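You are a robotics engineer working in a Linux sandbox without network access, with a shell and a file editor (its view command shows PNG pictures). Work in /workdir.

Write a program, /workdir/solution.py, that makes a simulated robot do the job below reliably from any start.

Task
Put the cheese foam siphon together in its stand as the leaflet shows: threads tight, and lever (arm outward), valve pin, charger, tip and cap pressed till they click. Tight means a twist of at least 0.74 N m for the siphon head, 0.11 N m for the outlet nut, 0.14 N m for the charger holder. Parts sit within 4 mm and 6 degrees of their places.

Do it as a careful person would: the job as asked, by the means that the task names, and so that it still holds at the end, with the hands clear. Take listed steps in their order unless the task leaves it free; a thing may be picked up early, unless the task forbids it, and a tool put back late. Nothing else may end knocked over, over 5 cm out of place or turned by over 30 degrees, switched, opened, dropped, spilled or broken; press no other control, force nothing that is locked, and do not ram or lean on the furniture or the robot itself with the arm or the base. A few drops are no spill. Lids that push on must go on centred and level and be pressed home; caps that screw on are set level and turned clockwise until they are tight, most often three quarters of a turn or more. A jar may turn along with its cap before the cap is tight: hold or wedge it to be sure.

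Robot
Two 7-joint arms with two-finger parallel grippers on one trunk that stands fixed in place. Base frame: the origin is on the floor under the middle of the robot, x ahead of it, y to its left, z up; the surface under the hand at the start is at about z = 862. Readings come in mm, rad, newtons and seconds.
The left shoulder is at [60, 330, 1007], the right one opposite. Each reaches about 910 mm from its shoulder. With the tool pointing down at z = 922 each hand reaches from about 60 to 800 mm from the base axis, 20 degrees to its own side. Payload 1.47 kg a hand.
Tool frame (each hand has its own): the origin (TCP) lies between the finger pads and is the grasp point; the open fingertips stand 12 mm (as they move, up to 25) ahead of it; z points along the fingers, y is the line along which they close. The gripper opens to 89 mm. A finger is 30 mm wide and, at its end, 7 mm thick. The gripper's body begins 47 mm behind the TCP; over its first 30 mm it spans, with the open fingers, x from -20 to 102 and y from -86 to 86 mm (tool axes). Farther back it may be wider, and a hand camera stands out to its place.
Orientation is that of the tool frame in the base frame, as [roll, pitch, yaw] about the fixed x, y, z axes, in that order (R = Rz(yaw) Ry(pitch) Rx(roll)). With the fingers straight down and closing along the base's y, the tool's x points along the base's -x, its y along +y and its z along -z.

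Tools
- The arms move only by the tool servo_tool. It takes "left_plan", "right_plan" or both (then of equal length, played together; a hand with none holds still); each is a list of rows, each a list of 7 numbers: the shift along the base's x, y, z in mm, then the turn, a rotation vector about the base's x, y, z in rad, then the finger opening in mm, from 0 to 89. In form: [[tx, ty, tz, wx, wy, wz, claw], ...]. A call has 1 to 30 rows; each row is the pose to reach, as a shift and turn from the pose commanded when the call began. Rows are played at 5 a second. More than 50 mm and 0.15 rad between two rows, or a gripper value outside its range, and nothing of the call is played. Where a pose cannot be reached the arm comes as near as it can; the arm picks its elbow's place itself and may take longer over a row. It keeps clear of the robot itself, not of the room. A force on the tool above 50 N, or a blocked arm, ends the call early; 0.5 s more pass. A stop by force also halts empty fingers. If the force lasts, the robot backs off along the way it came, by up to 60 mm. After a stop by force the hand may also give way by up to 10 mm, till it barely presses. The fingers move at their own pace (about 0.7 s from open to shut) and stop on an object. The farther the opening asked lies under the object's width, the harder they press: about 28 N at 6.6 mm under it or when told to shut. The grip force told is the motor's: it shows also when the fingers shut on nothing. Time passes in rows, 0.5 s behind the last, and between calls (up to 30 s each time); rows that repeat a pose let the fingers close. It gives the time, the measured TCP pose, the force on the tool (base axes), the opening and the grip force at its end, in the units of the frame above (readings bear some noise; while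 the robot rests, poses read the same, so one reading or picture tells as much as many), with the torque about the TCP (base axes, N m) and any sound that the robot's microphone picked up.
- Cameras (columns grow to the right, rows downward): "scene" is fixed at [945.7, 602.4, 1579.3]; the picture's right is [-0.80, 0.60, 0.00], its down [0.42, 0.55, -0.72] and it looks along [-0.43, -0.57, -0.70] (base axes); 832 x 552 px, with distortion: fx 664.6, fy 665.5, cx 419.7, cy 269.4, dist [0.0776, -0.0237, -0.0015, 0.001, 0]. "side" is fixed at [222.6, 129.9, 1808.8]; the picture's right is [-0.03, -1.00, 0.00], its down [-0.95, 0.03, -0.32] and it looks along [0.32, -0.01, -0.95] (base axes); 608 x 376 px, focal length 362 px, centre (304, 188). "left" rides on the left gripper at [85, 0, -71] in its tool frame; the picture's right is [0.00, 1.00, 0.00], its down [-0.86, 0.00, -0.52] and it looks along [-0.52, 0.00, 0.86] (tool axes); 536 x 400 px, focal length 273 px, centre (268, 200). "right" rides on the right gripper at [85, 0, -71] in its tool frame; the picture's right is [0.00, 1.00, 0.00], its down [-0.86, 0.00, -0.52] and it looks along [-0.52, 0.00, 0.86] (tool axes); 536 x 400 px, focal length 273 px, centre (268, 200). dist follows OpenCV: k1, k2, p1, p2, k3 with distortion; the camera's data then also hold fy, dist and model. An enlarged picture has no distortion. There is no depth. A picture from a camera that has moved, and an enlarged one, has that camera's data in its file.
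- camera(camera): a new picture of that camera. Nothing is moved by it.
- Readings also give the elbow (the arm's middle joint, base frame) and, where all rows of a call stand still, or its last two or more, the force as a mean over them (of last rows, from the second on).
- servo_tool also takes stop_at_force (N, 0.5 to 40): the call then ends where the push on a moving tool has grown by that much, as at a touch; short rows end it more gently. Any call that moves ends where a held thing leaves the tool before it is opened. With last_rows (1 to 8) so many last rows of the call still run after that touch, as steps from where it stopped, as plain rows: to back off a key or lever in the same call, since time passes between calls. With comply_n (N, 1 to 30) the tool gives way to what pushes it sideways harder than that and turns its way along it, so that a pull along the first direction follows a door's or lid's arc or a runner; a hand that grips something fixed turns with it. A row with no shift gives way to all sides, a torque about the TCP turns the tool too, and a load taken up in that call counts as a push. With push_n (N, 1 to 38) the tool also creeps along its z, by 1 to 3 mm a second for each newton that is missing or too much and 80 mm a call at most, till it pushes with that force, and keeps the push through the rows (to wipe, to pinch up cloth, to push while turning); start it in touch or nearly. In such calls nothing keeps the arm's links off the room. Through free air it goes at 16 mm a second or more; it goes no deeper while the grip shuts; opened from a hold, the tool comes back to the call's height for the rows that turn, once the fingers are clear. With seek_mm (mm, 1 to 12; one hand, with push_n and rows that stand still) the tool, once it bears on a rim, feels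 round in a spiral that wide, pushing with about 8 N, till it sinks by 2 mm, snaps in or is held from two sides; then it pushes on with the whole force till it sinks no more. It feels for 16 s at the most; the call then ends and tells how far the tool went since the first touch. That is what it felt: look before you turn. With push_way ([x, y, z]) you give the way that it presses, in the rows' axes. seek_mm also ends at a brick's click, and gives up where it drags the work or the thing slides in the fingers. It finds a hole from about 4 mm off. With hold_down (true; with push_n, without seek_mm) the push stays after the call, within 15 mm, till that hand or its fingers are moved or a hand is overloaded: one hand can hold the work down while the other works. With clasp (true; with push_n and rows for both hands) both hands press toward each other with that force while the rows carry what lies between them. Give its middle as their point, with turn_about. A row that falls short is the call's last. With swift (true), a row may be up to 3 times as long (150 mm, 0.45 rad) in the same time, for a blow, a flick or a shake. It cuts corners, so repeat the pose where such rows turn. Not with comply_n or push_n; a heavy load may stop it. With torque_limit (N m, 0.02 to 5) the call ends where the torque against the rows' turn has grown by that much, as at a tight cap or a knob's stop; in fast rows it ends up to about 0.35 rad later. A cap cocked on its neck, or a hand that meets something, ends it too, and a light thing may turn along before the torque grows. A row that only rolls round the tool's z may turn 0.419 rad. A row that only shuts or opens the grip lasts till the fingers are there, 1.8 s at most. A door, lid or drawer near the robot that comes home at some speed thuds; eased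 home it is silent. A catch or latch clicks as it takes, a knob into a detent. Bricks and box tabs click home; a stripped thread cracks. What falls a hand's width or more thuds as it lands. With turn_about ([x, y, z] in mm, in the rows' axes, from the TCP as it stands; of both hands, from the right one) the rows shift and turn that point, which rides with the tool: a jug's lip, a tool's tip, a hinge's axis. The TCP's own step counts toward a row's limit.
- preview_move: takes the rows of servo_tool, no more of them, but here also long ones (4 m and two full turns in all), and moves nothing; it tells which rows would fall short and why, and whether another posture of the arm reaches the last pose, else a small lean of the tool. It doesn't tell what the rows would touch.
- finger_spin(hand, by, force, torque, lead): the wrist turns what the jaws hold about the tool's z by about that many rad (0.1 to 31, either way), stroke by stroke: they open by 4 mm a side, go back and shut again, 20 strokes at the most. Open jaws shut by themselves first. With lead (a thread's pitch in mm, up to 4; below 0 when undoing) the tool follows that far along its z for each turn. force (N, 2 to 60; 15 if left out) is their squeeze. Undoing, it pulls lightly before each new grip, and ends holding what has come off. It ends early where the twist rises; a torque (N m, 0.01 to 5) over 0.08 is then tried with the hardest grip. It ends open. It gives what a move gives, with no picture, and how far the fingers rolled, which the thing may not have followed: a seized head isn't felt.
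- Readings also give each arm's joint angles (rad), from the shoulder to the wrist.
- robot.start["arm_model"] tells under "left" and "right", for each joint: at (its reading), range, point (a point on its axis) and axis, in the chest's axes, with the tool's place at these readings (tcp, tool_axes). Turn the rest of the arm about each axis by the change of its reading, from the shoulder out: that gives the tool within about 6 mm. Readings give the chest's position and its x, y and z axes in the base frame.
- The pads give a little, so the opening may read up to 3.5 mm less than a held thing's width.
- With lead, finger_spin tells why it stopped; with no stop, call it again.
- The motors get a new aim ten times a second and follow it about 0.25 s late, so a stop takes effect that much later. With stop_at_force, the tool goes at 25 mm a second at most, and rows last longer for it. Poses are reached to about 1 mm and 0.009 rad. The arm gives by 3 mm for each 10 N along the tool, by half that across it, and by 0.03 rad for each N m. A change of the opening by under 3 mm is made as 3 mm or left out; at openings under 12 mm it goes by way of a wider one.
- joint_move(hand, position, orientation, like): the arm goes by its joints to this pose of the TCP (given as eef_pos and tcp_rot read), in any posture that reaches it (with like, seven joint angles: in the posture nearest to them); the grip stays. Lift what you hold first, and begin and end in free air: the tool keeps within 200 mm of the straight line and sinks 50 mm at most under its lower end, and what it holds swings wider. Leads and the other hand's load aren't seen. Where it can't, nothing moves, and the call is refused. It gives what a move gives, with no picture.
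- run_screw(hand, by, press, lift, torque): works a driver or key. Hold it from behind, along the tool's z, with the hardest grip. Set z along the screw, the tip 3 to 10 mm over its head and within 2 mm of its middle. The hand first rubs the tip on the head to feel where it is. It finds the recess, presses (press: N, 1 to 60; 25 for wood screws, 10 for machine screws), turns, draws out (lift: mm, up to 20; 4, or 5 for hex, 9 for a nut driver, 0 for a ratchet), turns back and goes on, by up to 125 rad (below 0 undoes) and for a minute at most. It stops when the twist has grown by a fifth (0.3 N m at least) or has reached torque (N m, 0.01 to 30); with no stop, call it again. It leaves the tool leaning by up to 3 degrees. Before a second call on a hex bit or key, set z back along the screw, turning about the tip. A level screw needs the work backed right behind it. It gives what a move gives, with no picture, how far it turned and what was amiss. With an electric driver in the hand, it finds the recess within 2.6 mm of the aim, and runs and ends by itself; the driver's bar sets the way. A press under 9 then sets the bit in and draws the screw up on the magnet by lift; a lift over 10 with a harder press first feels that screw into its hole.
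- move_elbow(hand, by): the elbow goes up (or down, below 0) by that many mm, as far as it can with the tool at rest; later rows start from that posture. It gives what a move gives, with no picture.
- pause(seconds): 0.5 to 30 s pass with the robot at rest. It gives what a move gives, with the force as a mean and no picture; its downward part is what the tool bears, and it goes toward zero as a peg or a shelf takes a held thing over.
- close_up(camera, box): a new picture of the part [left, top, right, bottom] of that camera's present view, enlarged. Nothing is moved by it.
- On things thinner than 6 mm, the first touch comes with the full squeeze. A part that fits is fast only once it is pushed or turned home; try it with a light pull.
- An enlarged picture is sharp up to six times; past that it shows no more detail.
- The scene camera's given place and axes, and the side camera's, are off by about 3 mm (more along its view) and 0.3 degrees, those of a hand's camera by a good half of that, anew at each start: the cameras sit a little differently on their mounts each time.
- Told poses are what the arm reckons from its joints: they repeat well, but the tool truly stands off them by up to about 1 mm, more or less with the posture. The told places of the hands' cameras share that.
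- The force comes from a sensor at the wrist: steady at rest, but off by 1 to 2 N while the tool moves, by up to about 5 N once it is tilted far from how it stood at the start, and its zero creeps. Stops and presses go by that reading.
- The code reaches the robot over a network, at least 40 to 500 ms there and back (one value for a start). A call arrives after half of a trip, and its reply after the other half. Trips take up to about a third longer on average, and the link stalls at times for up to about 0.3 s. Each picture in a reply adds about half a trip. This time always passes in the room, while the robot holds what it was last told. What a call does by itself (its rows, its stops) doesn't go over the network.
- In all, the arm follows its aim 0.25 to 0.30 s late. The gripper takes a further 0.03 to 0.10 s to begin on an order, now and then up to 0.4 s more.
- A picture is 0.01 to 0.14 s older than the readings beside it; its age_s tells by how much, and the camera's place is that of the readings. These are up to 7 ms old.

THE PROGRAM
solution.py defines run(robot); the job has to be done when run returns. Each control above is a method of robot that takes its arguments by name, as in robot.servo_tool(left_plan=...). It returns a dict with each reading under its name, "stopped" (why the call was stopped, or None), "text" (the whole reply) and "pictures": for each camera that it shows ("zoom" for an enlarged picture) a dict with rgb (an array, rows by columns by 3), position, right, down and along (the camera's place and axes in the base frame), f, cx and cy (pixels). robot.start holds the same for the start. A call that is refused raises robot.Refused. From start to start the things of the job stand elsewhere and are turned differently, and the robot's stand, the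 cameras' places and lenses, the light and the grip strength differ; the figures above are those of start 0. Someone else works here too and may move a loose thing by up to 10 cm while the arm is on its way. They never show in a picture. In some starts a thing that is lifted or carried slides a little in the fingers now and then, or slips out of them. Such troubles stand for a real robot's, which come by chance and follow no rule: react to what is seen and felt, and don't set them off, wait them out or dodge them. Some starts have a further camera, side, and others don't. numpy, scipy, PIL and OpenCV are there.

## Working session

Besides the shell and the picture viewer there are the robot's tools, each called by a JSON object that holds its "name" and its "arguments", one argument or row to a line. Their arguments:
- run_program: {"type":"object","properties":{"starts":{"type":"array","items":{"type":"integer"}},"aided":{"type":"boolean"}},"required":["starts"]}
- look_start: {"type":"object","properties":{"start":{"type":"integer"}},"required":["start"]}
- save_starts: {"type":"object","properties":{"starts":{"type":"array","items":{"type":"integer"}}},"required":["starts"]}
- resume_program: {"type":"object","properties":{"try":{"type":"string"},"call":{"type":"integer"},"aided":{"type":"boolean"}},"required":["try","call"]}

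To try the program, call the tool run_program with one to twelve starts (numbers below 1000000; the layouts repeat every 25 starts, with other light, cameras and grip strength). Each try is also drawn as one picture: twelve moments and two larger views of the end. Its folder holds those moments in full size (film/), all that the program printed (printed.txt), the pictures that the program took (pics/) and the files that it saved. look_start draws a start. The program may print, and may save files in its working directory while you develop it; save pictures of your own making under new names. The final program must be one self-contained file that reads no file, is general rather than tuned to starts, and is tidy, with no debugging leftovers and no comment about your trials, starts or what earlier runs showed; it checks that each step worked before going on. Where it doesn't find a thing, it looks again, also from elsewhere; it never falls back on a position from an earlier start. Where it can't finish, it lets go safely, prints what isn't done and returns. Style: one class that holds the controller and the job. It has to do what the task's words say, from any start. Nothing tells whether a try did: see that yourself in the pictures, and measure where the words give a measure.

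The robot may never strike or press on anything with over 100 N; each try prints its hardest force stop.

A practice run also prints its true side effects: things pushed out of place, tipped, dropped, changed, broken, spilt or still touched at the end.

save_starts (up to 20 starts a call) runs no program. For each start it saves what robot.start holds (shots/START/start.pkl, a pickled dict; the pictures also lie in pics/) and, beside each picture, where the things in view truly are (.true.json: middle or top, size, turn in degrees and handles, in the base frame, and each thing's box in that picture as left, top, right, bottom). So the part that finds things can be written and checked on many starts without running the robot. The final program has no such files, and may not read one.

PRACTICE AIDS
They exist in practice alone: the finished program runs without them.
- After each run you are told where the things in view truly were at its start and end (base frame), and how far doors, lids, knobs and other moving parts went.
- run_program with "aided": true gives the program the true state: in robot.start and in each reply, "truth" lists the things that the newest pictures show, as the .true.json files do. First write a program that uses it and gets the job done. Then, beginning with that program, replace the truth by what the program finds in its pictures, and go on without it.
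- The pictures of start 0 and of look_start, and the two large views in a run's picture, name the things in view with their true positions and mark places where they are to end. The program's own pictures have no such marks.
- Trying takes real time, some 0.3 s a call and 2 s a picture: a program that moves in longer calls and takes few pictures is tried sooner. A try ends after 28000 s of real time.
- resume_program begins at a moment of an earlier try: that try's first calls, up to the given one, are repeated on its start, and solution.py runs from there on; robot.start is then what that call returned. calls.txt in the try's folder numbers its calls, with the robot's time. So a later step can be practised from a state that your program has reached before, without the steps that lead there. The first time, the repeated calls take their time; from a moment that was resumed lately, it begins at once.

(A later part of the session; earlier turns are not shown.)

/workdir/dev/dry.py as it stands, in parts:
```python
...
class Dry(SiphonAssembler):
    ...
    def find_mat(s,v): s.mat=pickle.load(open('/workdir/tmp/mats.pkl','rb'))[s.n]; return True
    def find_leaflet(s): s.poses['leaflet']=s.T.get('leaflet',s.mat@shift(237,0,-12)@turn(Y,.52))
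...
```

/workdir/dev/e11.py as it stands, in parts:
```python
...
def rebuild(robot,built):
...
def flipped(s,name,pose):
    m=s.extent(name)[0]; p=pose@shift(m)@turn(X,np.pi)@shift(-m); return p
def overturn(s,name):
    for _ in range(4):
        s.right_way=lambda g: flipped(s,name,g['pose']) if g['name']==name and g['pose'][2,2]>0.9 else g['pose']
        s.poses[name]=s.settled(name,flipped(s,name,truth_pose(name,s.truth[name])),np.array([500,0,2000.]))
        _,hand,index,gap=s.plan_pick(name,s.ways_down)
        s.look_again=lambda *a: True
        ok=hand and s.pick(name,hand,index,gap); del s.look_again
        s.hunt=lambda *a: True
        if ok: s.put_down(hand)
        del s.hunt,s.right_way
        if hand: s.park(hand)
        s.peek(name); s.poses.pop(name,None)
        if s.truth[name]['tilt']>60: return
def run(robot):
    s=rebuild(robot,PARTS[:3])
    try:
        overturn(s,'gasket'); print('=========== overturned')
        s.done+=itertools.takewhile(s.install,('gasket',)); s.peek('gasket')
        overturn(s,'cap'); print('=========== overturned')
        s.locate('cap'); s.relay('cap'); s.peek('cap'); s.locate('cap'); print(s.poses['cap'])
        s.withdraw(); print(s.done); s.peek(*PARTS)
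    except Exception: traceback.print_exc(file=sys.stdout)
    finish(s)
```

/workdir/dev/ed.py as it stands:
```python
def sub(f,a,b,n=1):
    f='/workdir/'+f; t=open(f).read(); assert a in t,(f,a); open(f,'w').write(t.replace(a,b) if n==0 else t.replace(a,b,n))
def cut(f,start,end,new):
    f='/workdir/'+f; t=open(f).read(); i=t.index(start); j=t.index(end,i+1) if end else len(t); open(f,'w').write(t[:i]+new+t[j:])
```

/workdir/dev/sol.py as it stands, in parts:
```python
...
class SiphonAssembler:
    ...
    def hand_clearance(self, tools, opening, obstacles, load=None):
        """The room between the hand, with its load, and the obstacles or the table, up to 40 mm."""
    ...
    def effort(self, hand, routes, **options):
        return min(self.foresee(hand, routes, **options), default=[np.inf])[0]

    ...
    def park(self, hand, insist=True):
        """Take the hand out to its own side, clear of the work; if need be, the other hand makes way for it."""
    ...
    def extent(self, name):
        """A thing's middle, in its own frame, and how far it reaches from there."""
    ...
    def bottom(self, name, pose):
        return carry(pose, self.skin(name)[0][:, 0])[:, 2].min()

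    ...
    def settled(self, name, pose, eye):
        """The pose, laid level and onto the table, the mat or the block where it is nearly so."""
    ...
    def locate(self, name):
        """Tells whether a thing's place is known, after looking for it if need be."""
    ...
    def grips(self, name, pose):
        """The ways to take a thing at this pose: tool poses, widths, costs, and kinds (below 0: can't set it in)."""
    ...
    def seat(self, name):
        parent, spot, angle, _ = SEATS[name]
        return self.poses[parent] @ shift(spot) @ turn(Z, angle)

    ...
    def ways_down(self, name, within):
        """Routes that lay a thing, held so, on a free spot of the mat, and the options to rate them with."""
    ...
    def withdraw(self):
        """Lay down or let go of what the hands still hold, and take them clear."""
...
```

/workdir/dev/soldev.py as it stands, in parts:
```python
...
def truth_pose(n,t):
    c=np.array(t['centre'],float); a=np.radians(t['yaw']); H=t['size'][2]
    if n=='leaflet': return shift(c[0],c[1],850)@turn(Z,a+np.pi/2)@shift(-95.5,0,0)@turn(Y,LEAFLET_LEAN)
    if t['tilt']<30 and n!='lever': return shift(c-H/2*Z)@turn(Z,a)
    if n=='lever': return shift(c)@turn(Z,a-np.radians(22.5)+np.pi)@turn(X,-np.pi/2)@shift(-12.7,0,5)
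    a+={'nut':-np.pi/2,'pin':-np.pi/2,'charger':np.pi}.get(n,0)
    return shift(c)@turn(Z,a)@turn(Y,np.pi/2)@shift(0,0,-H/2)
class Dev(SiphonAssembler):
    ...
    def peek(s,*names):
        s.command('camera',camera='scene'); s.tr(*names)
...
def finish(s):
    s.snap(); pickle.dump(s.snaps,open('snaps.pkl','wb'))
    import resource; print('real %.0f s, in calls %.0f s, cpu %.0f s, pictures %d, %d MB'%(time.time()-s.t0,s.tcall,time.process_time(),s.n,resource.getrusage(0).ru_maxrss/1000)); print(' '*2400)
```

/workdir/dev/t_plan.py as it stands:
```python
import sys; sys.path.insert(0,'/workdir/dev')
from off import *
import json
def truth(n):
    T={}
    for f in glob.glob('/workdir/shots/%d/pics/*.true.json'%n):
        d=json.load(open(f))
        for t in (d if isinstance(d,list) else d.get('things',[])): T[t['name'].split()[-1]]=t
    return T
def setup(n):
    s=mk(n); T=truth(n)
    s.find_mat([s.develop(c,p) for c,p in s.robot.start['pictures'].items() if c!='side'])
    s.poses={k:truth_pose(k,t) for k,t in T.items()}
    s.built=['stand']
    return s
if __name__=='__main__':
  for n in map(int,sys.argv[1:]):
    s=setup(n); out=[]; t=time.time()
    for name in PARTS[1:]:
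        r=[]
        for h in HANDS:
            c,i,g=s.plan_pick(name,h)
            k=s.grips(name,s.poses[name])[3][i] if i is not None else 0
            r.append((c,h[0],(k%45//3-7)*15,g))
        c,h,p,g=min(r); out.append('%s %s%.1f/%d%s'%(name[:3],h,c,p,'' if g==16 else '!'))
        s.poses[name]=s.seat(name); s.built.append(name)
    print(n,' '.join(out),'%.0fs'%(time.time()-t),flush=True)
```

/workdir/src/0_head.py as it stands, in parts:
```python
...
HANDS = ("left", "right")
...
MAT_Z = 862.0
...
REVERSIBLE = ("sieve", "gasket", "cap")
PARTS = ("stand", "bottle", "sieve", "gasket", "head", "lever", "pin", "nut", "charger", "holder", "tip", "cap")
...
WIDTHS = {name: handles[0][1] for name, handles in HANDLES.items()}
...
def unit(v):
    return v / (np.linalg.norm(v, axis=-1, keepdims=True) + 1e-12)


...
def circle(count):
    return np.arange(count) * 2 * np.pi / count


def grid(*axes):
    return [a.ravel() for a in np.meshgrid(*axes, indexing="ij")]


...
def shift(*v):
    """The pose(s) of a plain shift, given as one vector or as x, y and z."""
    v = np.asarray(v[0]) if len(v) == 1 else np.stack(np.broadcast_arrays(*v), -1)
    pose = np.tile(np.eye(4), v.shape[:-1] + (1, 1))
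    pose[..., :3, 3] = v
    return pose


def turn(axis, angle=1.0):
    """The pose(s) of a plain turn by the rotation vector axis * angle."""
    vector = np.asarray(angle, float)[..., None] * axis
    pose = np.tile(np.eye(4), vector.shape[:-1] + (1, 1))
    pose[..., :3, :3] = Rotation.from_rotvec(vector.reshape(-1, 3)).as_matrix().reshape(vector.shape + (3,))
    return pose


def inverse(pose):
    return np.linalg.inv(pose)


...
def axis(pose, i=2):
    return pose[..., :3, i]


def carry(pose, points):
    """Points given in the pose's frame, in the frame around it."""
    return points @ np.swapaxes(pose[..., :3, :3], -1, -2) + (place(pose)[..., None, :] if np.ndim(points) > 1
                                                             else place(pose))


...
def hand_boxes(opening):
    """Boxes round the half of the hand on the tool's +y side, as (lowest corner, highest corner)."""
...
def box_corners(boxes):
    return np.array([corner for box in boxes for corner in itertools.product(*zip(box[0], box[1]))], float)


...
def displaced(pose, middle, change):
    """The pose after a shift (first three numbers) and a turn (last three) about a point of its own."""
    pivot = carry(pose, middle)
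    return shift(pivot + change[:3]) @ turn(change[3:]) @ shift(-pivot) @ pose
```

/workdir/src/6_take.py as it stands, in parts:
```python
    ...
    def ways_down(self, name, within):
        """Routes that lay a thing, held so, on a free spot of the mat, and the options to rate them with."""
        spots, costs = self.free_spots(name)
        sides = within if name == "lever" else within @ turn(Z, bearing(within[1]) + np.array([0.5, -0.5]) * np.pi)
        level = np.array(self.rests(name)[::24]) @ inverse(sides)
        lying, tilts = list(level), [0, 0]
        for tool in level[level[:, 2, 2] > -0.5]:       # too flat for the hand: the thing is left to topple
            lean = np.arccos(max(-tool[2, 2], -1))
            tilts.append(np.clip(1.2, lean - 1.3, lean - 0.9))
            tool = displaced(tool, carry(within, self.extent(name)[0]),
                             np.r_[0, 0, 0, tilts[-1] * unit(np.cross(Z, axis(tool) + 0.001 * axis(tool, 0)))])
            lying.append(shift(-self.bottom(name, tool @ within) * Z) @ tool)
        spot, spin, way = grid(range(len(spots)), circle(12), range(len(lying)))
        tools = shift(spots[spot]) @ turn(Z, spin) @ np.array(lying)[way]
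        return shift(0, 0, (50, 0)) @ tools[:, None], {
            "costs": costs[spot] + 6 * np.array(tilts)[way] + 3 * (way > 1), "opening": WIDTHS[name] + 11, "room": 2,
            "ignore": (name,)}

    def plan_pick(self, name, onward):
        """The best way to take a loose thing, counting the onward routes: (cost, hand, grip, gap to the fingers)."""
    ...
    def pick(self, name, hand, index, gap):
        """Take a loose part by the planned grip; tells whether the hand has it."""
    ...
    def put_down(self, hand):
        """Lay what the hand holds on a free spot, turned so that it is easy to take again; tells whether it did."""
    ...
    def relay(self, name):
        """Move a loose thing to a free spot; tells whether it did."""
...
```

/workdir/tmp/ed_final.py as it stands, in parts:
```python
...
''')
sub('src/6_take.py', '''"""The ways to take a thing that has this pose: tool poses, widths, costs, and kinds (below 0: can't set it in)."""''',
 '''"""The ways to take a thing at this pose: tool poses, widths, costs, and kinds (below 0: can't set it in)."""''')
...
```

```bash
cd /workdir; cat > dev/t_odd2.py <<'E'
import sys; sys.path.insert(0,'/workdir/dev')
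from dry import *
s=Dry(14); s.find_mat(0); s.find_leaflet(); s.site=np.array([481,-25,862.]); s.poses['stand']=shift(s.site); s.built=['stand']
s.poses['bottle']=s.seat('bottle'); s.built.append('bottle')
for h in HANDS: s.park(h)
far=np.array([[0,0,0,1.]])
for n in ('gasket','sieve','cap'):
    p=shift(680,200,0)@turn(Y,np.pi); s.poses[n]=p=shift((MAT_Z-s.bottom(n,p))*Z)@p
    tools,w,cs,k=s.grips(n,p)
    for kind in np.unique(k[np.isfinite(cs)]):
        I=np.flatnonzero((k==kind)&np.isfinite(cs)); i=I[np.argmin(cs[I])]; kk=abs(kind)-1
        if (kk%120//5-11)*15 not in(150,-150,135,-135,120,-120): continue
        r,opt=s.ways_down(n,inverse(tools[i])@p); last=r[:,-1]; lean=np.degrees(np.arccos(np.clip(-last[:,2,2],-1,1))); m=lean<90
        print(n,'h%d pitch %d side %d cost %.1f'%(kk//120,(kk%120//5-11)*15,kk%5-2,cs[i]),'pick room %.1f'%s.hand_clearance(tools[i:i+1],59,far)[0],'| lean',np.unique(lean[m].round()),'room',np.unique(s.hand_clearance(last[m],opt['opening'],far).round()),'effort %.1f'%min(s.effort(h,r,**opt) for h in HANDS),'%.1f'%min(s.effort(h,r,**dict(opt,room=-40)) for h in HANDS))
    del s.poses[n]
E
OMP_NUM_THREADS=1 python3 dev/t_odd2.py
```

```text
gasket h1 pitch 150 side 2 cost 2.1 pick room 10.9 | lean [74.] room [-83. -71.] effort inf inf
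gasket h1 pitch 150 side 1 cost 1.1 pick room 10.9 | lean [74.] room [-82. -70.] effort inf inf
gasket h1 pitch 135 side 2 cost 2.1 pick room 10.5 | lean [66.] room [-68. -56.] effort inf inf
gasket h1 pitch 135 side 1 cost 1.2 pick room 10.5 | lean [66.] room [-67. -55.] effort inf inf
gasket h1 pitch 120 side 2 cost 1.8 pick room 8.2 | lean [52.] room [-35. -23.] effort inf 12.1
gasket h1 pitch 120 side 1 cost 1.0 pick room 8.2 | lean [52.] room [-35. -23.] effort inf 12.1
gasket h1 pitch -120 side -1 cost 1.0 pick room -46.3 | lean [52.] room [4.] effort 12.0 11.4
gasket h1 pitch -120 side -2 cost 1.8 pick room -46.3 | lean [52.] room [3.] effort 12.2 11.5
gasket h1 pitch -135 side -1 cost 1.2 pick room -14.4 | lean [66.] room [-12.   0.] effort inf 11.8
gasket h1 pitch -135 side -2 cost 2.1 pick room -14.4 | lean [66.] room [-12.  -0.] effort inf 11.8
gasket h1 pitch -150 side -1 cost 1.1 pick room 10.9 | lean [74.] room [-27. -15.] effort inf 13.2
gasket h1 pitch -150 side -2 cost 2.1 pick room 10.9 | lean [74.] room [-28. -16.] effort inf 13.2
sieve h1 pitch 150 side 2 cost 2.1 pick room 10.9 | lean [74.] room [-83. -71.] effort inf inf
sieve h1 pitch 150 side 1 cost 1.1 pick room 10.9 | lean [74.] room [-82. -70.] effort inf inf
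sieve h1 pitch 135 side 2 cost 2.1 pick room 10.5 | lean [66.] room [-67. -55.] effort inf inf
sieve h1 pitch 135 side 1 cost 1.2 pick room 10.5 | lean [66.] room [-67. -55.] effort inf inf
sieve h1 pitch 120 side 2 cost 1.8 pick room 8.2 | lean [52.] room [-35. -23.] effort inf 12.1
sieve h1 pitch 120 side 1 cost 1.0 pick room 8.2 | lean [52.] room [-34. -22.] effort inf 12.1
sieve h1 pitch -120 side -1 cost 1.0 pick room -46.3 | lean [52.] room [4.] effort 11.9 11.5
sieve h1 pitch -120 side -2 cost 1.8 pick room -46.3 | lean [52.] room [3.] effort 12.1 11.5
sieve h1 pitch -135 side -1 cost 1.2 pick room -14.4 | lean [66.] room [-11.   1.] effort inf 11.8
sieve h1 pitch -135 side -2 cost 2.1 pick room -14.4 | lean [66.] room [-12.  -0.] effort inf 11.8
sieve h1 pitch -150 side -1 cost 1.1 pick room 10.9 | lean [74.] room [-27. -15.] effort inf 13.2
sieve h1 pitch -150 side -2 cost 2.1 pick room 10.9 | lean [74.] room [-28. -16.] effort inf 13.2
cap h0 pitch 150 side 2 cost 1.2 pick room 12.7 | lean [74.] room [-92. -80.] effort inf inf
cap h0 pitch 150 side 1 cost 1.0 pick room 12.1 | lean [74.] room [-86. -74.] effort inf inf
cap h0 pitch 135 side 2 cost 1.2 pick room 12.4 | lean [66.] room [-75. -63.] effort inf inf
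cap h0 pitch 135 side 1 cost 2.2 pick room 11.5 | lean [66.] room [-68. -56.] effort inf inf
cap h0 pitch 120 side 2 cost 1.2 pick room 10.6 | lean [52.] room [-42. -30.] effort inf 12.6
cap h0 pitch -120 side -2 cost 1.2 pick room -43.9 | lean [52.] room [-5.] effort inf 11.5
cap h0 pitch -135 side -1 cost 2.2 pick room -13.4 | lean [66.] room [-13.  -1.] effort inf 11.8
cap h0 pitch -135 side -2 cost 1.2 pick room -12.4 | lean [66.] room [-20.  -8.] effort inf 12.0
cap h0 pitch -150 side -1 cost 1.0 pick room 12.1 | lean [74.] room [-31. -19.] effort inf 13.4
cap h0 pitch -150 side -2 cost 1.2 pick room 12.7 | lean [74.] room [-37. -25.] effort inf 13.8
```

```bash
cd /workdir; cat > tmp/e.py <<'E'
import sys; sys.path.insert(0,'dev')
from ed import sub
sub('src/6_take.py','''        lying, tilts = list(level), [0, 0]
        for tool in level[level[:, 2, 2] > -0.5]:       # too flat for the hand: the thing is left to topple
            lean = np.arccos(max(-tool[2, 2], -1))
            tilts.append(np.clip(1.2, lean - 1.3, lean - 0.9))
            tool = displaced(tool, carry(within, self.extent(name)[0]),
                             np.r_[0, 0, 0, tilts[-1] * unit(np.cross(Z, axis(tool) + 0.001 * axis(tool, 0)))])
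            lying.append(shift(-self.bottom(name, tool @ within) * Z) @ tool)
        spot, spin, way = grid(range(len(spots)), circle(12), range(len(lying)))
        tools = shift(spots[spot]) @ turn(Z, spin) @ np.array(lying)[way]
        return shift(0, 0, (50, 0)) @ tools[:, None], {
            "costs": costs[spot] + 6 * np.array(tilts)[way] + 3 * (way > 1), "opening": WIDTHS[name] + 11, "room": 2,
            "ignore": (name,)}
''','''        lying, extras, opening = list(level), [0, 0], WIDTHS[name] + 11
        for tool in level[level[:, 2, 2] > -0.5]:       # too flat for the hand: the thing is left to topple
            lean = np.arccos(max(-tool[2, 2], -1))
            tilt = np.clip(1.2, lean - 1.3, lean - 0.9)
            tool = displaced(tool, carry(within, self.extent(name)[0]),
                             np.r_[0, 0, 0, tilt * unit(np.cross(Z, axis(tool) + 0.001 * axis(tool, 0)))])
            tool = shift(-self.bottom(name, tool @ within) * Z) @ tool
            lowest = carry(tool, box_corners(hand_boxes(opening)))[:, 2].min()
            fall = np.clip(7 - lowest, 0, 45) * (name in REVERSIBLE and lean > 2)
            lying.append(shift(fall * Z) @ tool)
            extras.append(3 + 6 * tilt + fall / 15)
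        spot, spin, way = grid(range(len(spots)), circle(12), range(len(lying)))
        tools = shift(spots[spot]) @ turn(Z, spin) @ np.array(lying)[way]
        return shift(0, 0, (50, 0)) @ tools[:, None], {
            "costs": costs[spot] + np.array(extras)[way], "opening": opening, "room": 2, "ignore": (name,)}
''')
s=open('dev/e11.py').read()
s=s[:s.index('def overturn')]+'''
def overturn(s,name):
    for _ in range(4):
        s.poses[name]=s.settled(name,flipped(s,name,truth_pose(name,s.truth[name])),np.array([500,0,2000.]))
        _,hand,index,gap=s.plan_pick(name,s.ways_down)
        Dev.look_again=lambda *a: True; Dev.hunt,keep=(lambda *a: True),Dev.hunt
        if hand and s.pick(name,hand,index,gap): s.put_down(hand)
        del Dev.look_again; Dev.hunt=keep
        if hand: s.park(hand)
        s.peek(name); s.poses.pop(name,None)
        if s.truth[name]['tilt']>60: return
def run(robot):
    s=rebuild(robot,PARTS[:3])
    try:
        overturn(s,'gasket'); print('=========== overturned')
        s.done+=itertools.takewhile(s.install,('gasket',)); s.peek('gasket')
        overturn(s,'cap'); print('=========== overturned')
        s.locate('cap'); s.relay('cap'); s.peek('cap'); s.locate('cap'); print(s.poses['cap'])
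        s.withdraw(); print(s.done); s.peek(*PARTS)
    except Exception: traceback.print_exc(file=sys.stdout)
    finish(s)
'''
open('dev/e11.py','w').write(s)
E
python3 tmp/e.py; dev/mk e11;  OMP_NUM_THREADS=1 python3 dev/t_odd.py gasket sieve cap | grep ' 1 ('
```

```text
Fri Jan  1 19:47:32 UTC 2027
gasket 1 (680, 200) usable 2340 cost 16.6 right handle 1 pitch 120 side 1 | release lean 52, part tilt 68, z 62 3s
gasket 1 (420, -170) usable 2340 cost 16.0 right handle 1 pitch -150 side -1 | release lean 74, part tilt 76, z 47 4s
sieve 1 (680, 200) usable 2340 cost 16.6 right handle 1 pitch 120 side 1 | release lean 52, part tilt 68, z 62 3s
sieve 1 (420, -170) usable 2340 cost 16.0 right handle 1 pitch -150 side -1 | release lean 74, part tilt 76, z 47 4s
cap 1 (680, 200) usable 1800 cost 17.0 right handle 0 pitch 120 side 2 | release lean 52, part tilt 68, z 59 2s
cap 1 (420, -170) usable 1800 cost 16.5 left handle 0 pitch -150 side -1 | release lean 74, part tilt 76, z 47 2s
```

{"name": "resume_program", "arguments": {
  "try": "041_start239",
  "call": 185,
  "aided": true
}}

```text
start 239: the program ran to its end; ended at 1070 s after 589 calls; force stops 0; side effects: siphon gasket is still touched; picture: runs/045_start239/film.png
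truly, at the start (base frame, mm): siphon stand middle [575.0, 4.0, 881.0], turned 158.0 degrees; siphon bottle middle [708.0, 97.0, 934.0], turned 14.0 degrees; neck sieve middle [475.0, 110.0, 871.0], turned 63.0 degrees; head gasket middle [685.0, 216.0, 867.0], turned 152.0 degrees; siphon head middle [789.0, 159.0, 884.0], turned 62.0 degrees; siphon lever middle [455.0, -190.0, 870.0], turned 143.0 degrees; brass valve pin middle [540.0, 201.0, 866.0], turned 4.0 degrees; outlet nut middle [378.0, -38.0, 873.0], turned -112.0 degrees; gas charger middle [467.0, -103.0, 871.0], turned 166.0 degrees; charger holder middle [484.0, -300.0, 875.0], turned 36.0 degrees; foam tip middle [385.0, 60.0, 871.0], turned 162.0 degrees; tip cap middle [610.0, -113.0, 871.0], turned -54.0 degrees; small drying block middle [484.0, -208.0, 878.0], turned -134.0 degrees
truly, at the end (base frame, mm): siphon stand middle [481.0, -25.0, 881.0], turned 158.0 degrees; siphon bottle middle [481.0, -26.0, 942.0], turned 42.0 degrees; neck sieve middle [480.0, -26.0, 1010.0], turned 47.0 degrees; head gasket middle [11.0, -184.0, 745.0], turned 99.0 degrees; siphon head middle [789.0, 159.0, 884.0], turned 62.0 degrees; siphon lever middle [455.0, -190.0, 870.0], turned 143.0 degrees; brass valve pin middle [540.0, 201.0, 866.0], turned 4.0 degrees; outlet nut middle [378.0, -38.0, 873.0], turned -112.0 degrees; gas charger middle [467.0, -103.0, 871.0], turned 166.0 degrees; charger holder middle [484.0, -300.0, 875.0], turned 36.0 degrees; foam tip middle [385.0, 60.0, 871.0], turned 162.0 degrees; tip cap middle [266.0, -76.0, 871.0], turned -150.0 degrees; small drying block middle [484.0, -208.0, 878.0], turned -134.0 degrees
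.0] yaw -150.0 tilt 180 [862.0, 880.0]
real 749 s, in calls 638 s, cpu 114 s, pictures 155, 254 MB
```

```bash
cd /workdir; R=$(ls -d runs/*_start239 | tail -1); echo $R; grep -v '^#' $R/printed.txt | cut -c1-150 | sed -n '24,120p'
```

```text
runs/045_start239
  > plan_pick gasket (np.float64(16.50579646118648), 'right', np.int64(15729), 16)  
  > pick gasket True  
   MOVED gasket [361.0, -194.0, 918.0] [359.0, -223.0, 867.0] tilt 180 call 260
  > put_down gasket True  
      truth gasket [359.0, -223.0, 867.0] yaw -62.0 tilt 180 [862.0, 872.0]
      truth gasket [359.0, -223.0, 867.0] yaw -62.0 tilt 180 [862.0, 872.0]
=========== overturned
===== gasket call 265 real 91
   NOT seen gasket v16 worth 0.79 score 0.57 shown 1.00 [ 361.7 -222.2  861.5] err [ 2.7  0.8 -5.5] tilt 0/180
   seen gasket v23 worth 0.80 score 0.58 shown 1.00 [ 360.2 -222.1  868.1] err [1.2 0.9 1.1] tilt 180/180
  > examine gasket True  
   seen gasket v23 worth 0.80 score 0.58 shown 1.00 [ 360.2 -222.1  868.1] err [1.2 0.9 1.1] tilt 180/180
  > hunt  True  
  > plan_pick gasket (inf, None, None, None)  
~~~~~ gasket call 290 real 111
  > plan_pick gasket (np.float64(15.359387821135932), 'right', np.int64(15723), 16)  
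   seen gasket v24 worth 0.90 score 0.65 shown 1.00 [ 360.1 -222.7  867.5] err [1.1 0.3 0.5] tilt 180/180
  > pick gasket True  
   MOVED gasket [361.0, -195.0, 920.0] [385.0, -251.0, 870.0] tilt 173 call 304
   NOT seen gasket v27 worth 0.43 score 0.31 shown 1.00 [ 387.8 -249.5  865.5] err [ 2.8  1.5 -4.5] tilt 0/173
   seen gasket v29 worth 0.84 score 0.61 shown 1.00 [ 387.3 -249.7  864.7] err [ 2.3  1.3 -5.3] tilt 6/173
  > examine gasket True  
   seen gasket v29 worth 0.84 score 0.61 shown 1.00 [ 387.3 -249.7  864.7] err [ 2.3  1.3 -5.3] tilt 6/173
  > hunt  True  
  > put_down gasket True  
      truth gasket [385.0, -251.0, 870.0] yaw -119.0 tilt 173 [861.0, 879.0]
  > relay gasket True  
   seen block v30 worth 0.94 score 0.52 shown 1.00 [ 485.7 -208.1  879. ] err [ 1.7 -0.1  0.8] tilt 0/0
  > examine block True  
   seen gasket v31 worth 0.88 score 0.64 shown 1.00 [ 386.7 -249.9  864. ] err [ 1.7  1.1 -6. ] tilt 0/173
  > examine gasket True  
  > plan_pick gasket (np.float64(0.5303913811133415), 'right', np.int64(4139), 16)  
   seen gasket v32 worth 0.93 score 0.67 shown 1.00 [ 387.6 -249.7  864.5] err [ 2.6  1.3 -5.5] tilt 8/173
  > pick gasket False FAILED 
   seen block v33 worth 1.06 score 0.58 shown 0.99 [ 486.4 -207.8  878.7] err [2.4 0.2 0.5] tilt 1/0
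  > examine block True  
   seen gasket v34 worth 0.90 score 0.65 shown 1.00 [ 386.8 -249.9  864.1] err [ 1.8  1.1 -5.9] tilt 0/173
  > examine gasket True  
  > plan_pick gasket (np.float64(0.5277821239567182), 'right', np.int64(4139), 16)  
   seen gasket v35 worth 0.93 score 0.67 shown 1.00 [ 387.6 -249.9  864.5] err [ 2.6  1.1 -5.5] tilt 8/173
  > pick gasket False FAILED 
   seen block v36 worth 1.08 score 0.59 shown 0.98 [ 486.2 -207.5  878.6] err [2.1 0.5 0.4] tilt 1/0
  > examine block True  
   seen gasket v37 worth 0.91 score 0.65 shown 1.00 [ 386.9 -249.8  864.2] err [ 1.9  1.2 -5.8] tilt 0/173
  > examine gasket True  
  > plan_pick gasket (np.float64(0.5272581065156843), 'right', np.int64(4139), 16)  
   seen gasket v38 worth 0.92 score 0.66 shown 1.00 [ 387.7 -249.6  864.5] err [ 2.7  1.4 -5.5] tilt 8/173
  > pick gasket False FAILED 
   seen block v39 worth 1.05 score 0.58 shown 0.99 [ 486.6 -207.7  878.5] err [2.6 0.3 0.3] tilt 1/0
  > examine block True  
   seen gasket v40 worth 0.90 score 0.65 shown 1.00 [ 386.9 -250.   864.1] err [ 1.9  1.  -5.9] tilt 0/173
  > examine gasket True  
  > plan_pick gasket (np.float64(0.5281559445362136), 'right', np.int64(4139), 16)  
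   seen gasket v41 worth 0.92 score 0.67 shown 1.00 [ 387.6 -249.6  864.3] err [ 2.6  1.4 -5.7] tilt 8/173
  > pick gasket False FAILED 
   seen block v42 worth 1.06 score 0.58 shown 0.99 [ 486.2 -207.5  879. ] err [2.2 0.5 0.7] tilt 1/0
  > examine block True  
   seen gasket v43 worth 0.89 score 0.64 shown 1.00 [ 386.8 -250.   864. ] err [ 1.8  1.  -6. ] tilt 1/173
  > examine gasket True  
  > plan_pick gasket (np.float64(0.526545160162039), 'right', np.int64(4139), 16)  
   seen gasket v44 worth 0.92 score 0.66 shown 1.00 [ 387.6 -249.7  864.5] err [ 2.6  1.3 -5.5] tilt 8/173
  > pick gasket False FAILED 
   seen block v45 worth 1.08 score 0.59 shown 0.99 [ 486.3 -207.7  878.8] err [2.3 0.3 0.5] tilt 1/0
  > examine block True  
   seen gasket v46 worth 0.89 score 0.64 shown 1.00 [ 386.8 -249.9  864. ] err [ 1.8  1.1 -6. ] tilt 0/173
  > examine gasket True  
  > plan_pick gasket (np.float64(0.5268802570080453), 'right', np.int64(4139), 16)  
   seen gasket v47 worth 0.93 score 0.67 shown 1.00 [ 387.7 -249.7  864.2] err [ 2.7  1.3 -5.8] tilt 8/173
  > pick gasket False FAILED 
   seen block v48 worth 1.06 score 0.58 shown 0.99 [ 486.3 -207.5  878.9] err [2.3 0.5 0.7] tilt 1/0
  > examine block True  
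   seen gasket v49 worth 0.89 score 0.64 shown 1.00 [ 386.8 -250.1  863.9] err [ 1.8  0.9 -6.1] tilt 1/173
  > examine gasket True  
  > plan_pick gasket (np.float64(0.5274072425185076), 'right', np.int64(4139), 16)  
   seen gasket v50 worth 0.93 score 0.67 shown 1.00 [ 387.6 -249.7  864.2] err [ 2.6  1.3 -5.8] tilt 8/173
  > pick gasket False FAILED 
   seen block v51 worth 1.06 score 0.58 shown 0.99 [ 486.  -207.4  878.7] err [2.  0.6 0.4] tilt 1/0
  > examine block True  
   seen gasket v52 worth 0.92 score 0.66 shown 1.00 [ 386.9 -249.7  864.2] err [ 1.9  1.3 -5.8] tilt 0/173
  > examine gasket True  
  > plan_pick gasket (np.float64(0.5298350573178626), 'right', np.int64(4139), 16)  
   NOT seen gasket v55 worth 0.34 score 0.24 shown 1.00 [ 387.2 -250.   866.2] err [ 2.2  1.  -3.8] tilt 0/173
  > pick gasket False FAILED 
   seen gasket v58 worth 0.88 score 0.64 shown 1.00 [ 386.9 -249.9  863.9] err [ 1.9  1.1 -6.1] tilt 1/173
  > examine gasket True  
   seen block v59 worth 0.94 score 0.52 shown 0.99 [ 485.9 -208.   878.8] err [ 1.9 -0.   0.6] tilt 0/0
  > examine block True  
   seen gasket v60 worth 0.87 score 0.63 shown 1.00 [ 386.9 -249.8  863.8] err [ 1.9  1.2 -6.2] tilt 0/173
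  > examine gasket True  
  > plan_pick gasket (np.float64(0.5302031743058103), 'right', np.int64(4139), 16)  
   seen gasket v61 worth 0.93 score 0.67 shown 1.00 [ 387.6 -249.8  864.3] err [ 2.6  1.2 -5.7] tilt 8/173
  > pick gasket False FAILED 
   seen block v62 worth 1.05 score 0.58 shown 0.99 [ 486.4 -207.4  878.4] err [2.4 0.6 0.2] tilt 1/0
  > examine block True  
   seen gasket v63 worth 0.91 score 0.66 shown 1.00 [ 386.9 -249.7  863.9] err [ 1.9  1.3 -6.1] tilt 0/173
  > examine gasket True  
  > plan_pick gasket (np.float64(0.5295849622409243), 'right', np.int64(4139), 16)  
```

```bash
cd /workdir; R=runs/045_start239; grep -E '^#(25[2-9]|26[0-2]|29[2-9]|30[0-5]) ' $R/printed.txt | cut -c1-170; grep -v '^#' $R/printed.txt | sed -n '121,400p' | grep -E 'MOVED|truth|relay|put_down|=====|pick gasket True|slipped|pick cap|seen cap' | cut -c1-140 | head -60; cat dev/off.py | head -50
```

```text
#252 t461 pick<overturn r 2.7,-0.5,-1.8 r0.00 c59 stop=6 -> 674.8,216,886.8 F 0.7,0.4,3.2 M -0.08,0.47,-0.04 w58.9 g0 (1s)
#253 t463 pick<overturn r 0,0,0 r0.00 c28 -> 674.4,216.6,888 F 1,0.7,4.7 M -0.06,0.46,-0.01 w29.6 g3 (1s)
#254 t465 pick<overturn r -19.6,-1.7,56.7 r0.00 c28 -> 654.9,214.8,944.2 F 1.1,0.3,2.9 M -0.06,0.46,-0.02 w29.2 g3 (2s)
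#255 t469 put_down<overturn r jm [ 640.  -23. 1050.] q [ 0.5  0.4  0.2  1.4 -0.7  1.1  1.6] 
#256 t471 put_down<overturn r jm [ 449. -113. 1108.] q [ 0.3 -0.1  0.2  1.7 -0.   1.6  1.5] 
#257 t474 put_down<overturn r jm [ 360. -218.  974.] q [-0.8 -0.5  0.5  2.6  1.   1.6  0.8] 
#258 t476 put_down<overturn r 0.5,-0.2,-41.7 r0.00 c28 stop=4 -> 360.2,-217.7,932.7 F -0.5,1.9,0.3 M -0.2,-0.04,-0.06 w29.2 g3 (3s)
#259 t479 put_down<overturn r 0,0,-11.6 r0.00 c28 stop=3 -> 360.6,-217.7,921.2 F -0.4,1.8,0.1 M -0.17,-0.02,-0.04 w29.2 g3 (2s)
#260 t480 let_go<put_down r 0,0,0 r0.00 c54 -> 360.7,-217.6,921.2 F -0.3,1.8,0.3 M -0.19,-0.02,-0.04 w53.8 g0 (1s)
#261 t481 let_go<put_down r -0.1,-35.1,28.1 r0.00 c54 -> 360.4,-253,949.3 F -0.3,1.8,0.1 M -0.16,-0.02,-0.04 w53.8 g0 (1s)
#292 t516 pick<relay r jm [ 360. -280.  915.] q [-0.4 -0.1 -0.   2.6  0.9  1.4 -2.5] 
#294 t518 pick<relay r -0.6,25.8,-14.6 r0.00 c59 stop=6 -> 359.6,-254.2,900.4 F -0.2,2.4,0.3 M -0.2,-0.01,-0.05 w58.9 g0 (1s)
#295 t520 pick<relay r 0.5,18.7,-11 r0.01 c59 stop=6 -> 360.7,-235.6,889.7 F -0.2,2.2,0.1 M -0.16,-0.01,-0.04 w58.9 g0 (1s)
#296 t521 pick<relay r -0.6,2.7,-1.8 r0.00 c59 stop=6 -> 359.7,-232.8,888.7 F -0.4,2.2,0.3 M -0.19,-0.02,-0.06 w58.9 g0 (1s)
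#297 t522 pick<relay r 0,0,0 r0.00 c28 -> 360,-233.1,889.1 F -0.4,2,3.3 M -0.16,-0.03,-0.04 w29.2 g3 (1s)
#298 t524 pick<relay r 0,-19.6,56.7 r0.00 c28 -> 359.4,-252.3,945.2 F -0.4,1.9,0.5 M -0.17,-0.02,-0.06 w29.6 g3 (2s)
#299 t528 put_down<relay r jm [ 359. -253. 1182.] q [-0.4 -0.5 -0.1  2.2  0.9  1.9 -1.9] 
#300 t530 put_down<relay r jm [ 371. -222. 1088.] q [-0.6 -0.5  0.2  2.4  1.   1.7 -0.5] 
#301 t532 put_down<relay r jm [ 361. -219.  974.] q [-0.9 -0.5  0.5  2.6  1.   1.6  0.8] 
#302 t535 put_down<relay r 0,0.2,-42.1 r0.01 c28 stop=4 -> 360.5,-218.2,932.2 F -0.4,1.8,0.4 M -0.2,-0.03,-0.05 w29.6 g3 (3s)
#303 t537 put_down<relay r 0.3,-0.5,-11 r0.01 c28 stop=3 -> 361.1,-218.7,920.6 F -0.5,1.8,0.8 M -0.26,-0.04,-0.06 w29.6 g3 (2s)
#304 t538 let_go<put_down r 0,0,0 r0.00 c54 -> 361,-218.6,921 F -0.1,1.8,0.5 M -0.21,0,-0.02 w53.8 g0 (1s)
#305 t540 let_go<put_down r 0,-35.2,28 r0.00 c54 -> 360.5,-254,948.8 F -0.8,1.8,0.2 M -0.18,-0.06,-0.1 w53.8 g0 (1s)
  > pick gasket True  
   MOVED gasket [359.0, -195.0, 909.0] [323.0, -166.0, 867.0] tilt 180 call 527
  > put_down gasket True  
      truth gasket [323.0, -166.0, 867.0] yaw 59.0 tilt 180 [862.0, 872.0]
  > relay gasket True  
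  > pick gasket True  
The gasket has slipped from the fingers.
  > put_down gasket False FAILED 
      truth gasket [11.0, -184.0, 745.0] yaw 99.0 tilt 0 [740.0, 750.0]
  > relay gasket False FAILED 
      truth gasket [11.0, -184.0, 745.0] yaw 99.0 tilt 0 [740.0, 750.0]
      truth gasket [11.0, -184.0, 745.0] yaw 99.0 tilt 0 [740.0, 750.0]
  > plan_pick cap (np.float64(16.7287229838102), 'left', np.int64(436), 16)  
  > pick cap True  
   MOVED cap [267.0, -73.0, 904.0] [240.0, -126.0, 871.0] tilt 180 call 730
  > put_down cap True  
      truth cap [240.0, -126.0, 871.0] yaw -152.0 tilt 180 [862.0, 880.0]
      truth cap [240.0, -126.0, 871.0] yaw -152.0 tilt 180 [862.0, 880.0]
=========== overturned
   NOT seen cap v151 worth 0.95 score 0.69 shown 1.00 [ 240.9 -124.6  871.6] err [0.9 1.4 0.6] tilt 0/180
   seen cap v154 worth 1.03 score 0.85 shown 1.00 [ 241.  -124.2  874.3] err [1.  1.8 3.3] tilt 0/180
   seen cap v154 worth 1.03 score 0.85 shown 1.00 [ 241.  -124.2  874.3] err [1.  1.8 3.3] tilt 0/180
  > plan_pick cap (np.float64(1.5881934207555757), 'right', np.int64(3834), 16)  
   seen cap v155 worth 1.10 score 0.79 shown 1.00 [ 241.2 -124.4  873.8] err [1.2 1.6 2.8] tilt 0/180
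  > pick cap True  
  > put_down cap True  
      truth cap [266.0, -76.0, 871.0] yaw -150.0 tilt 180 [862.0, 880.0]
  > relay cap True  
      truth cap [266.0, -76.0, 871.0] yaw -150.0 tilt 180 [862.0, 880.0]
      truth stand [481.0, -25.0, 881.0] yaw 158.0 tilt 0 [862.0, 900.0]
      truth bottle [481.0, -26.0, 942.0] yaw 42.0 tilt 0 [870.0, 1015.0]
      truth sieve [480.0, -26.0, 1010.0] yaw 47.0 tilt 0 [1001.0, 1019.0]
      truth gasket [11.0, -184.0, 745.0] yaw 99.0 tilt 0 [740.0, 750.0]
      truth head [789.0, 159.0, 884.0] yaw 62.0 tilt 0 [862.0, 906.0]
      truth lever [455.0, -190.0, 870.0] yaw 143.0 tilt 111 [854.0, 887.0]
      truth pin [540.0, 201.0, 866.0] yaw 4.0 tilt 90 [862.0, 870.0]
      truth nut [378.0, -38.0, 873.0] yaw -112.0 tilt 90 [862.0, 884.0]
      truth charger [467.0, -103.0, 871.0] yaw 166.0 tilt 90 [862.0, 880.0]
      truth holder [484.0, -300.0, 875.0] yaw 36.0 tilt 90 [862.0, 889.0]
      truth tip [385.0, 60.0, 871.0] yaw 162.0 tilt 90 [862.0, 881.0]
      truth cap [266.0, -76.0, 871.0] yaw -150.0 tilt 180 [862.0, 880.0]
import sys,glob,pickle,cv2,numpy as np,time,os
sys.path.insert(0,'/workdir/dev')
import soldev
from soldev import *
class FakeRobot:
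    def __init__(s,n): s.start=pickle.load(open('/workdir/shots/%d/start.pkl'%(n%25),'rb'))
    class Refused(Exception): pass
def load(f):
    v=pickle.load(open(f,'rb')); v['rgb']=cv2.imdecode(v['rgb'],1); v['file']=f
    for h,(a,b,c) in v['hands'].items():
        if np.ndim(c)==1: v['hands'][h]=(a,b,np.array([[0,0,0,1.]]))
    return v
def mk(n=0): return SiphonAssembler(FakeRobot(n))
def runs(): return sorted(glob.glob('/workdir/runs/00[67]_start*'))
def startof(r): return int(r.split('start')[-1].split('/')[0])
def draw(s,v,items,text='',k=1,im=None):
    if im is None:
        im=(255*(v['rgb'][:,:,::-1]/255.)**0.6).astype(np.uint8)
        im=cv2.resize(im,None,fx=k,fy=k,interpolation=cv2.INTER_CUBIC)
    for name,pose,col in items:
        P=carry(pose,s.outline(name,pose,place(v['pose']))[0]) if isinstance(name,str) else carry(pose,name)
        for p in (s.project(v,P)+.5)*k-.5:
            if abs(p).max()<5000: cv2.circle(im,(int(round(p[0]*16)),int(round(p[1]*16))),14,col,-1,cv2.LINE_AA,4)
    cv2.putText(im,text,(4,16),0,0.5,(0,255,255),1)
    return im
def sheet(ims,cols,out='/workdir/tmp/m.jpg',W=None):
    H0,W0=ims[0].shape[:2]
    if W: H0=H0*W//W0; W0=W
    ims=[cv2.resize(i,(W0,H0),interpolation=cv2.INTER_AREA) for i in ims]
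    while len(ims)%cols: ims.append(np.zeros_like(ims[0]))
    cv2.imwrite(out,np.vstack([np.hstack(ims[i:i+cols]) for i in range(0,len(ims),cols)]),[cv2.IMWRITE_JPEG_QUALITY,88])
def at(run,call):
    s=mk(startof(run)); d=pickle.loads(pickle.load(open('/workdir/runs/%s/snaps.pkl'%run,'rb'))[call]); d.pop('lenses')
    s.__dict__.update(d); return s
def plan_view(s,text='',k=0.62):
    im=np.full((int(750*k),int(860*k),3),235,np.uint8)
    px=lambda p:(int((430-p[1])*k),int((950-p[0])*k))
    cv2.fillPoly(im,[np.array([px(carry(s.mat,np.r_[MAT_HALF*c,0])) for c in((1,1),(1,-1),(-1,-1),(-1,1))])],(200,230,200))
    for h in HANDS: cv2.circle(im,px(s.shoulder[h]),int(540*k),(255,150,150),1)
    for n,p in s.poses.items():
        for b in s.balls_at(n,p): cv2.circle(im,px(b),max(int(b[3]*k),1),(150,150,150),-1)
    for n,p in s.poses.items(): cv2.putText(im,n[:3],px(s.middle(n)+(-4,14,0)),0,.4,(0,0,200),1)
    cv2.putText(im,text,(4,16),0,.6,(0,0,0),1); return im
```

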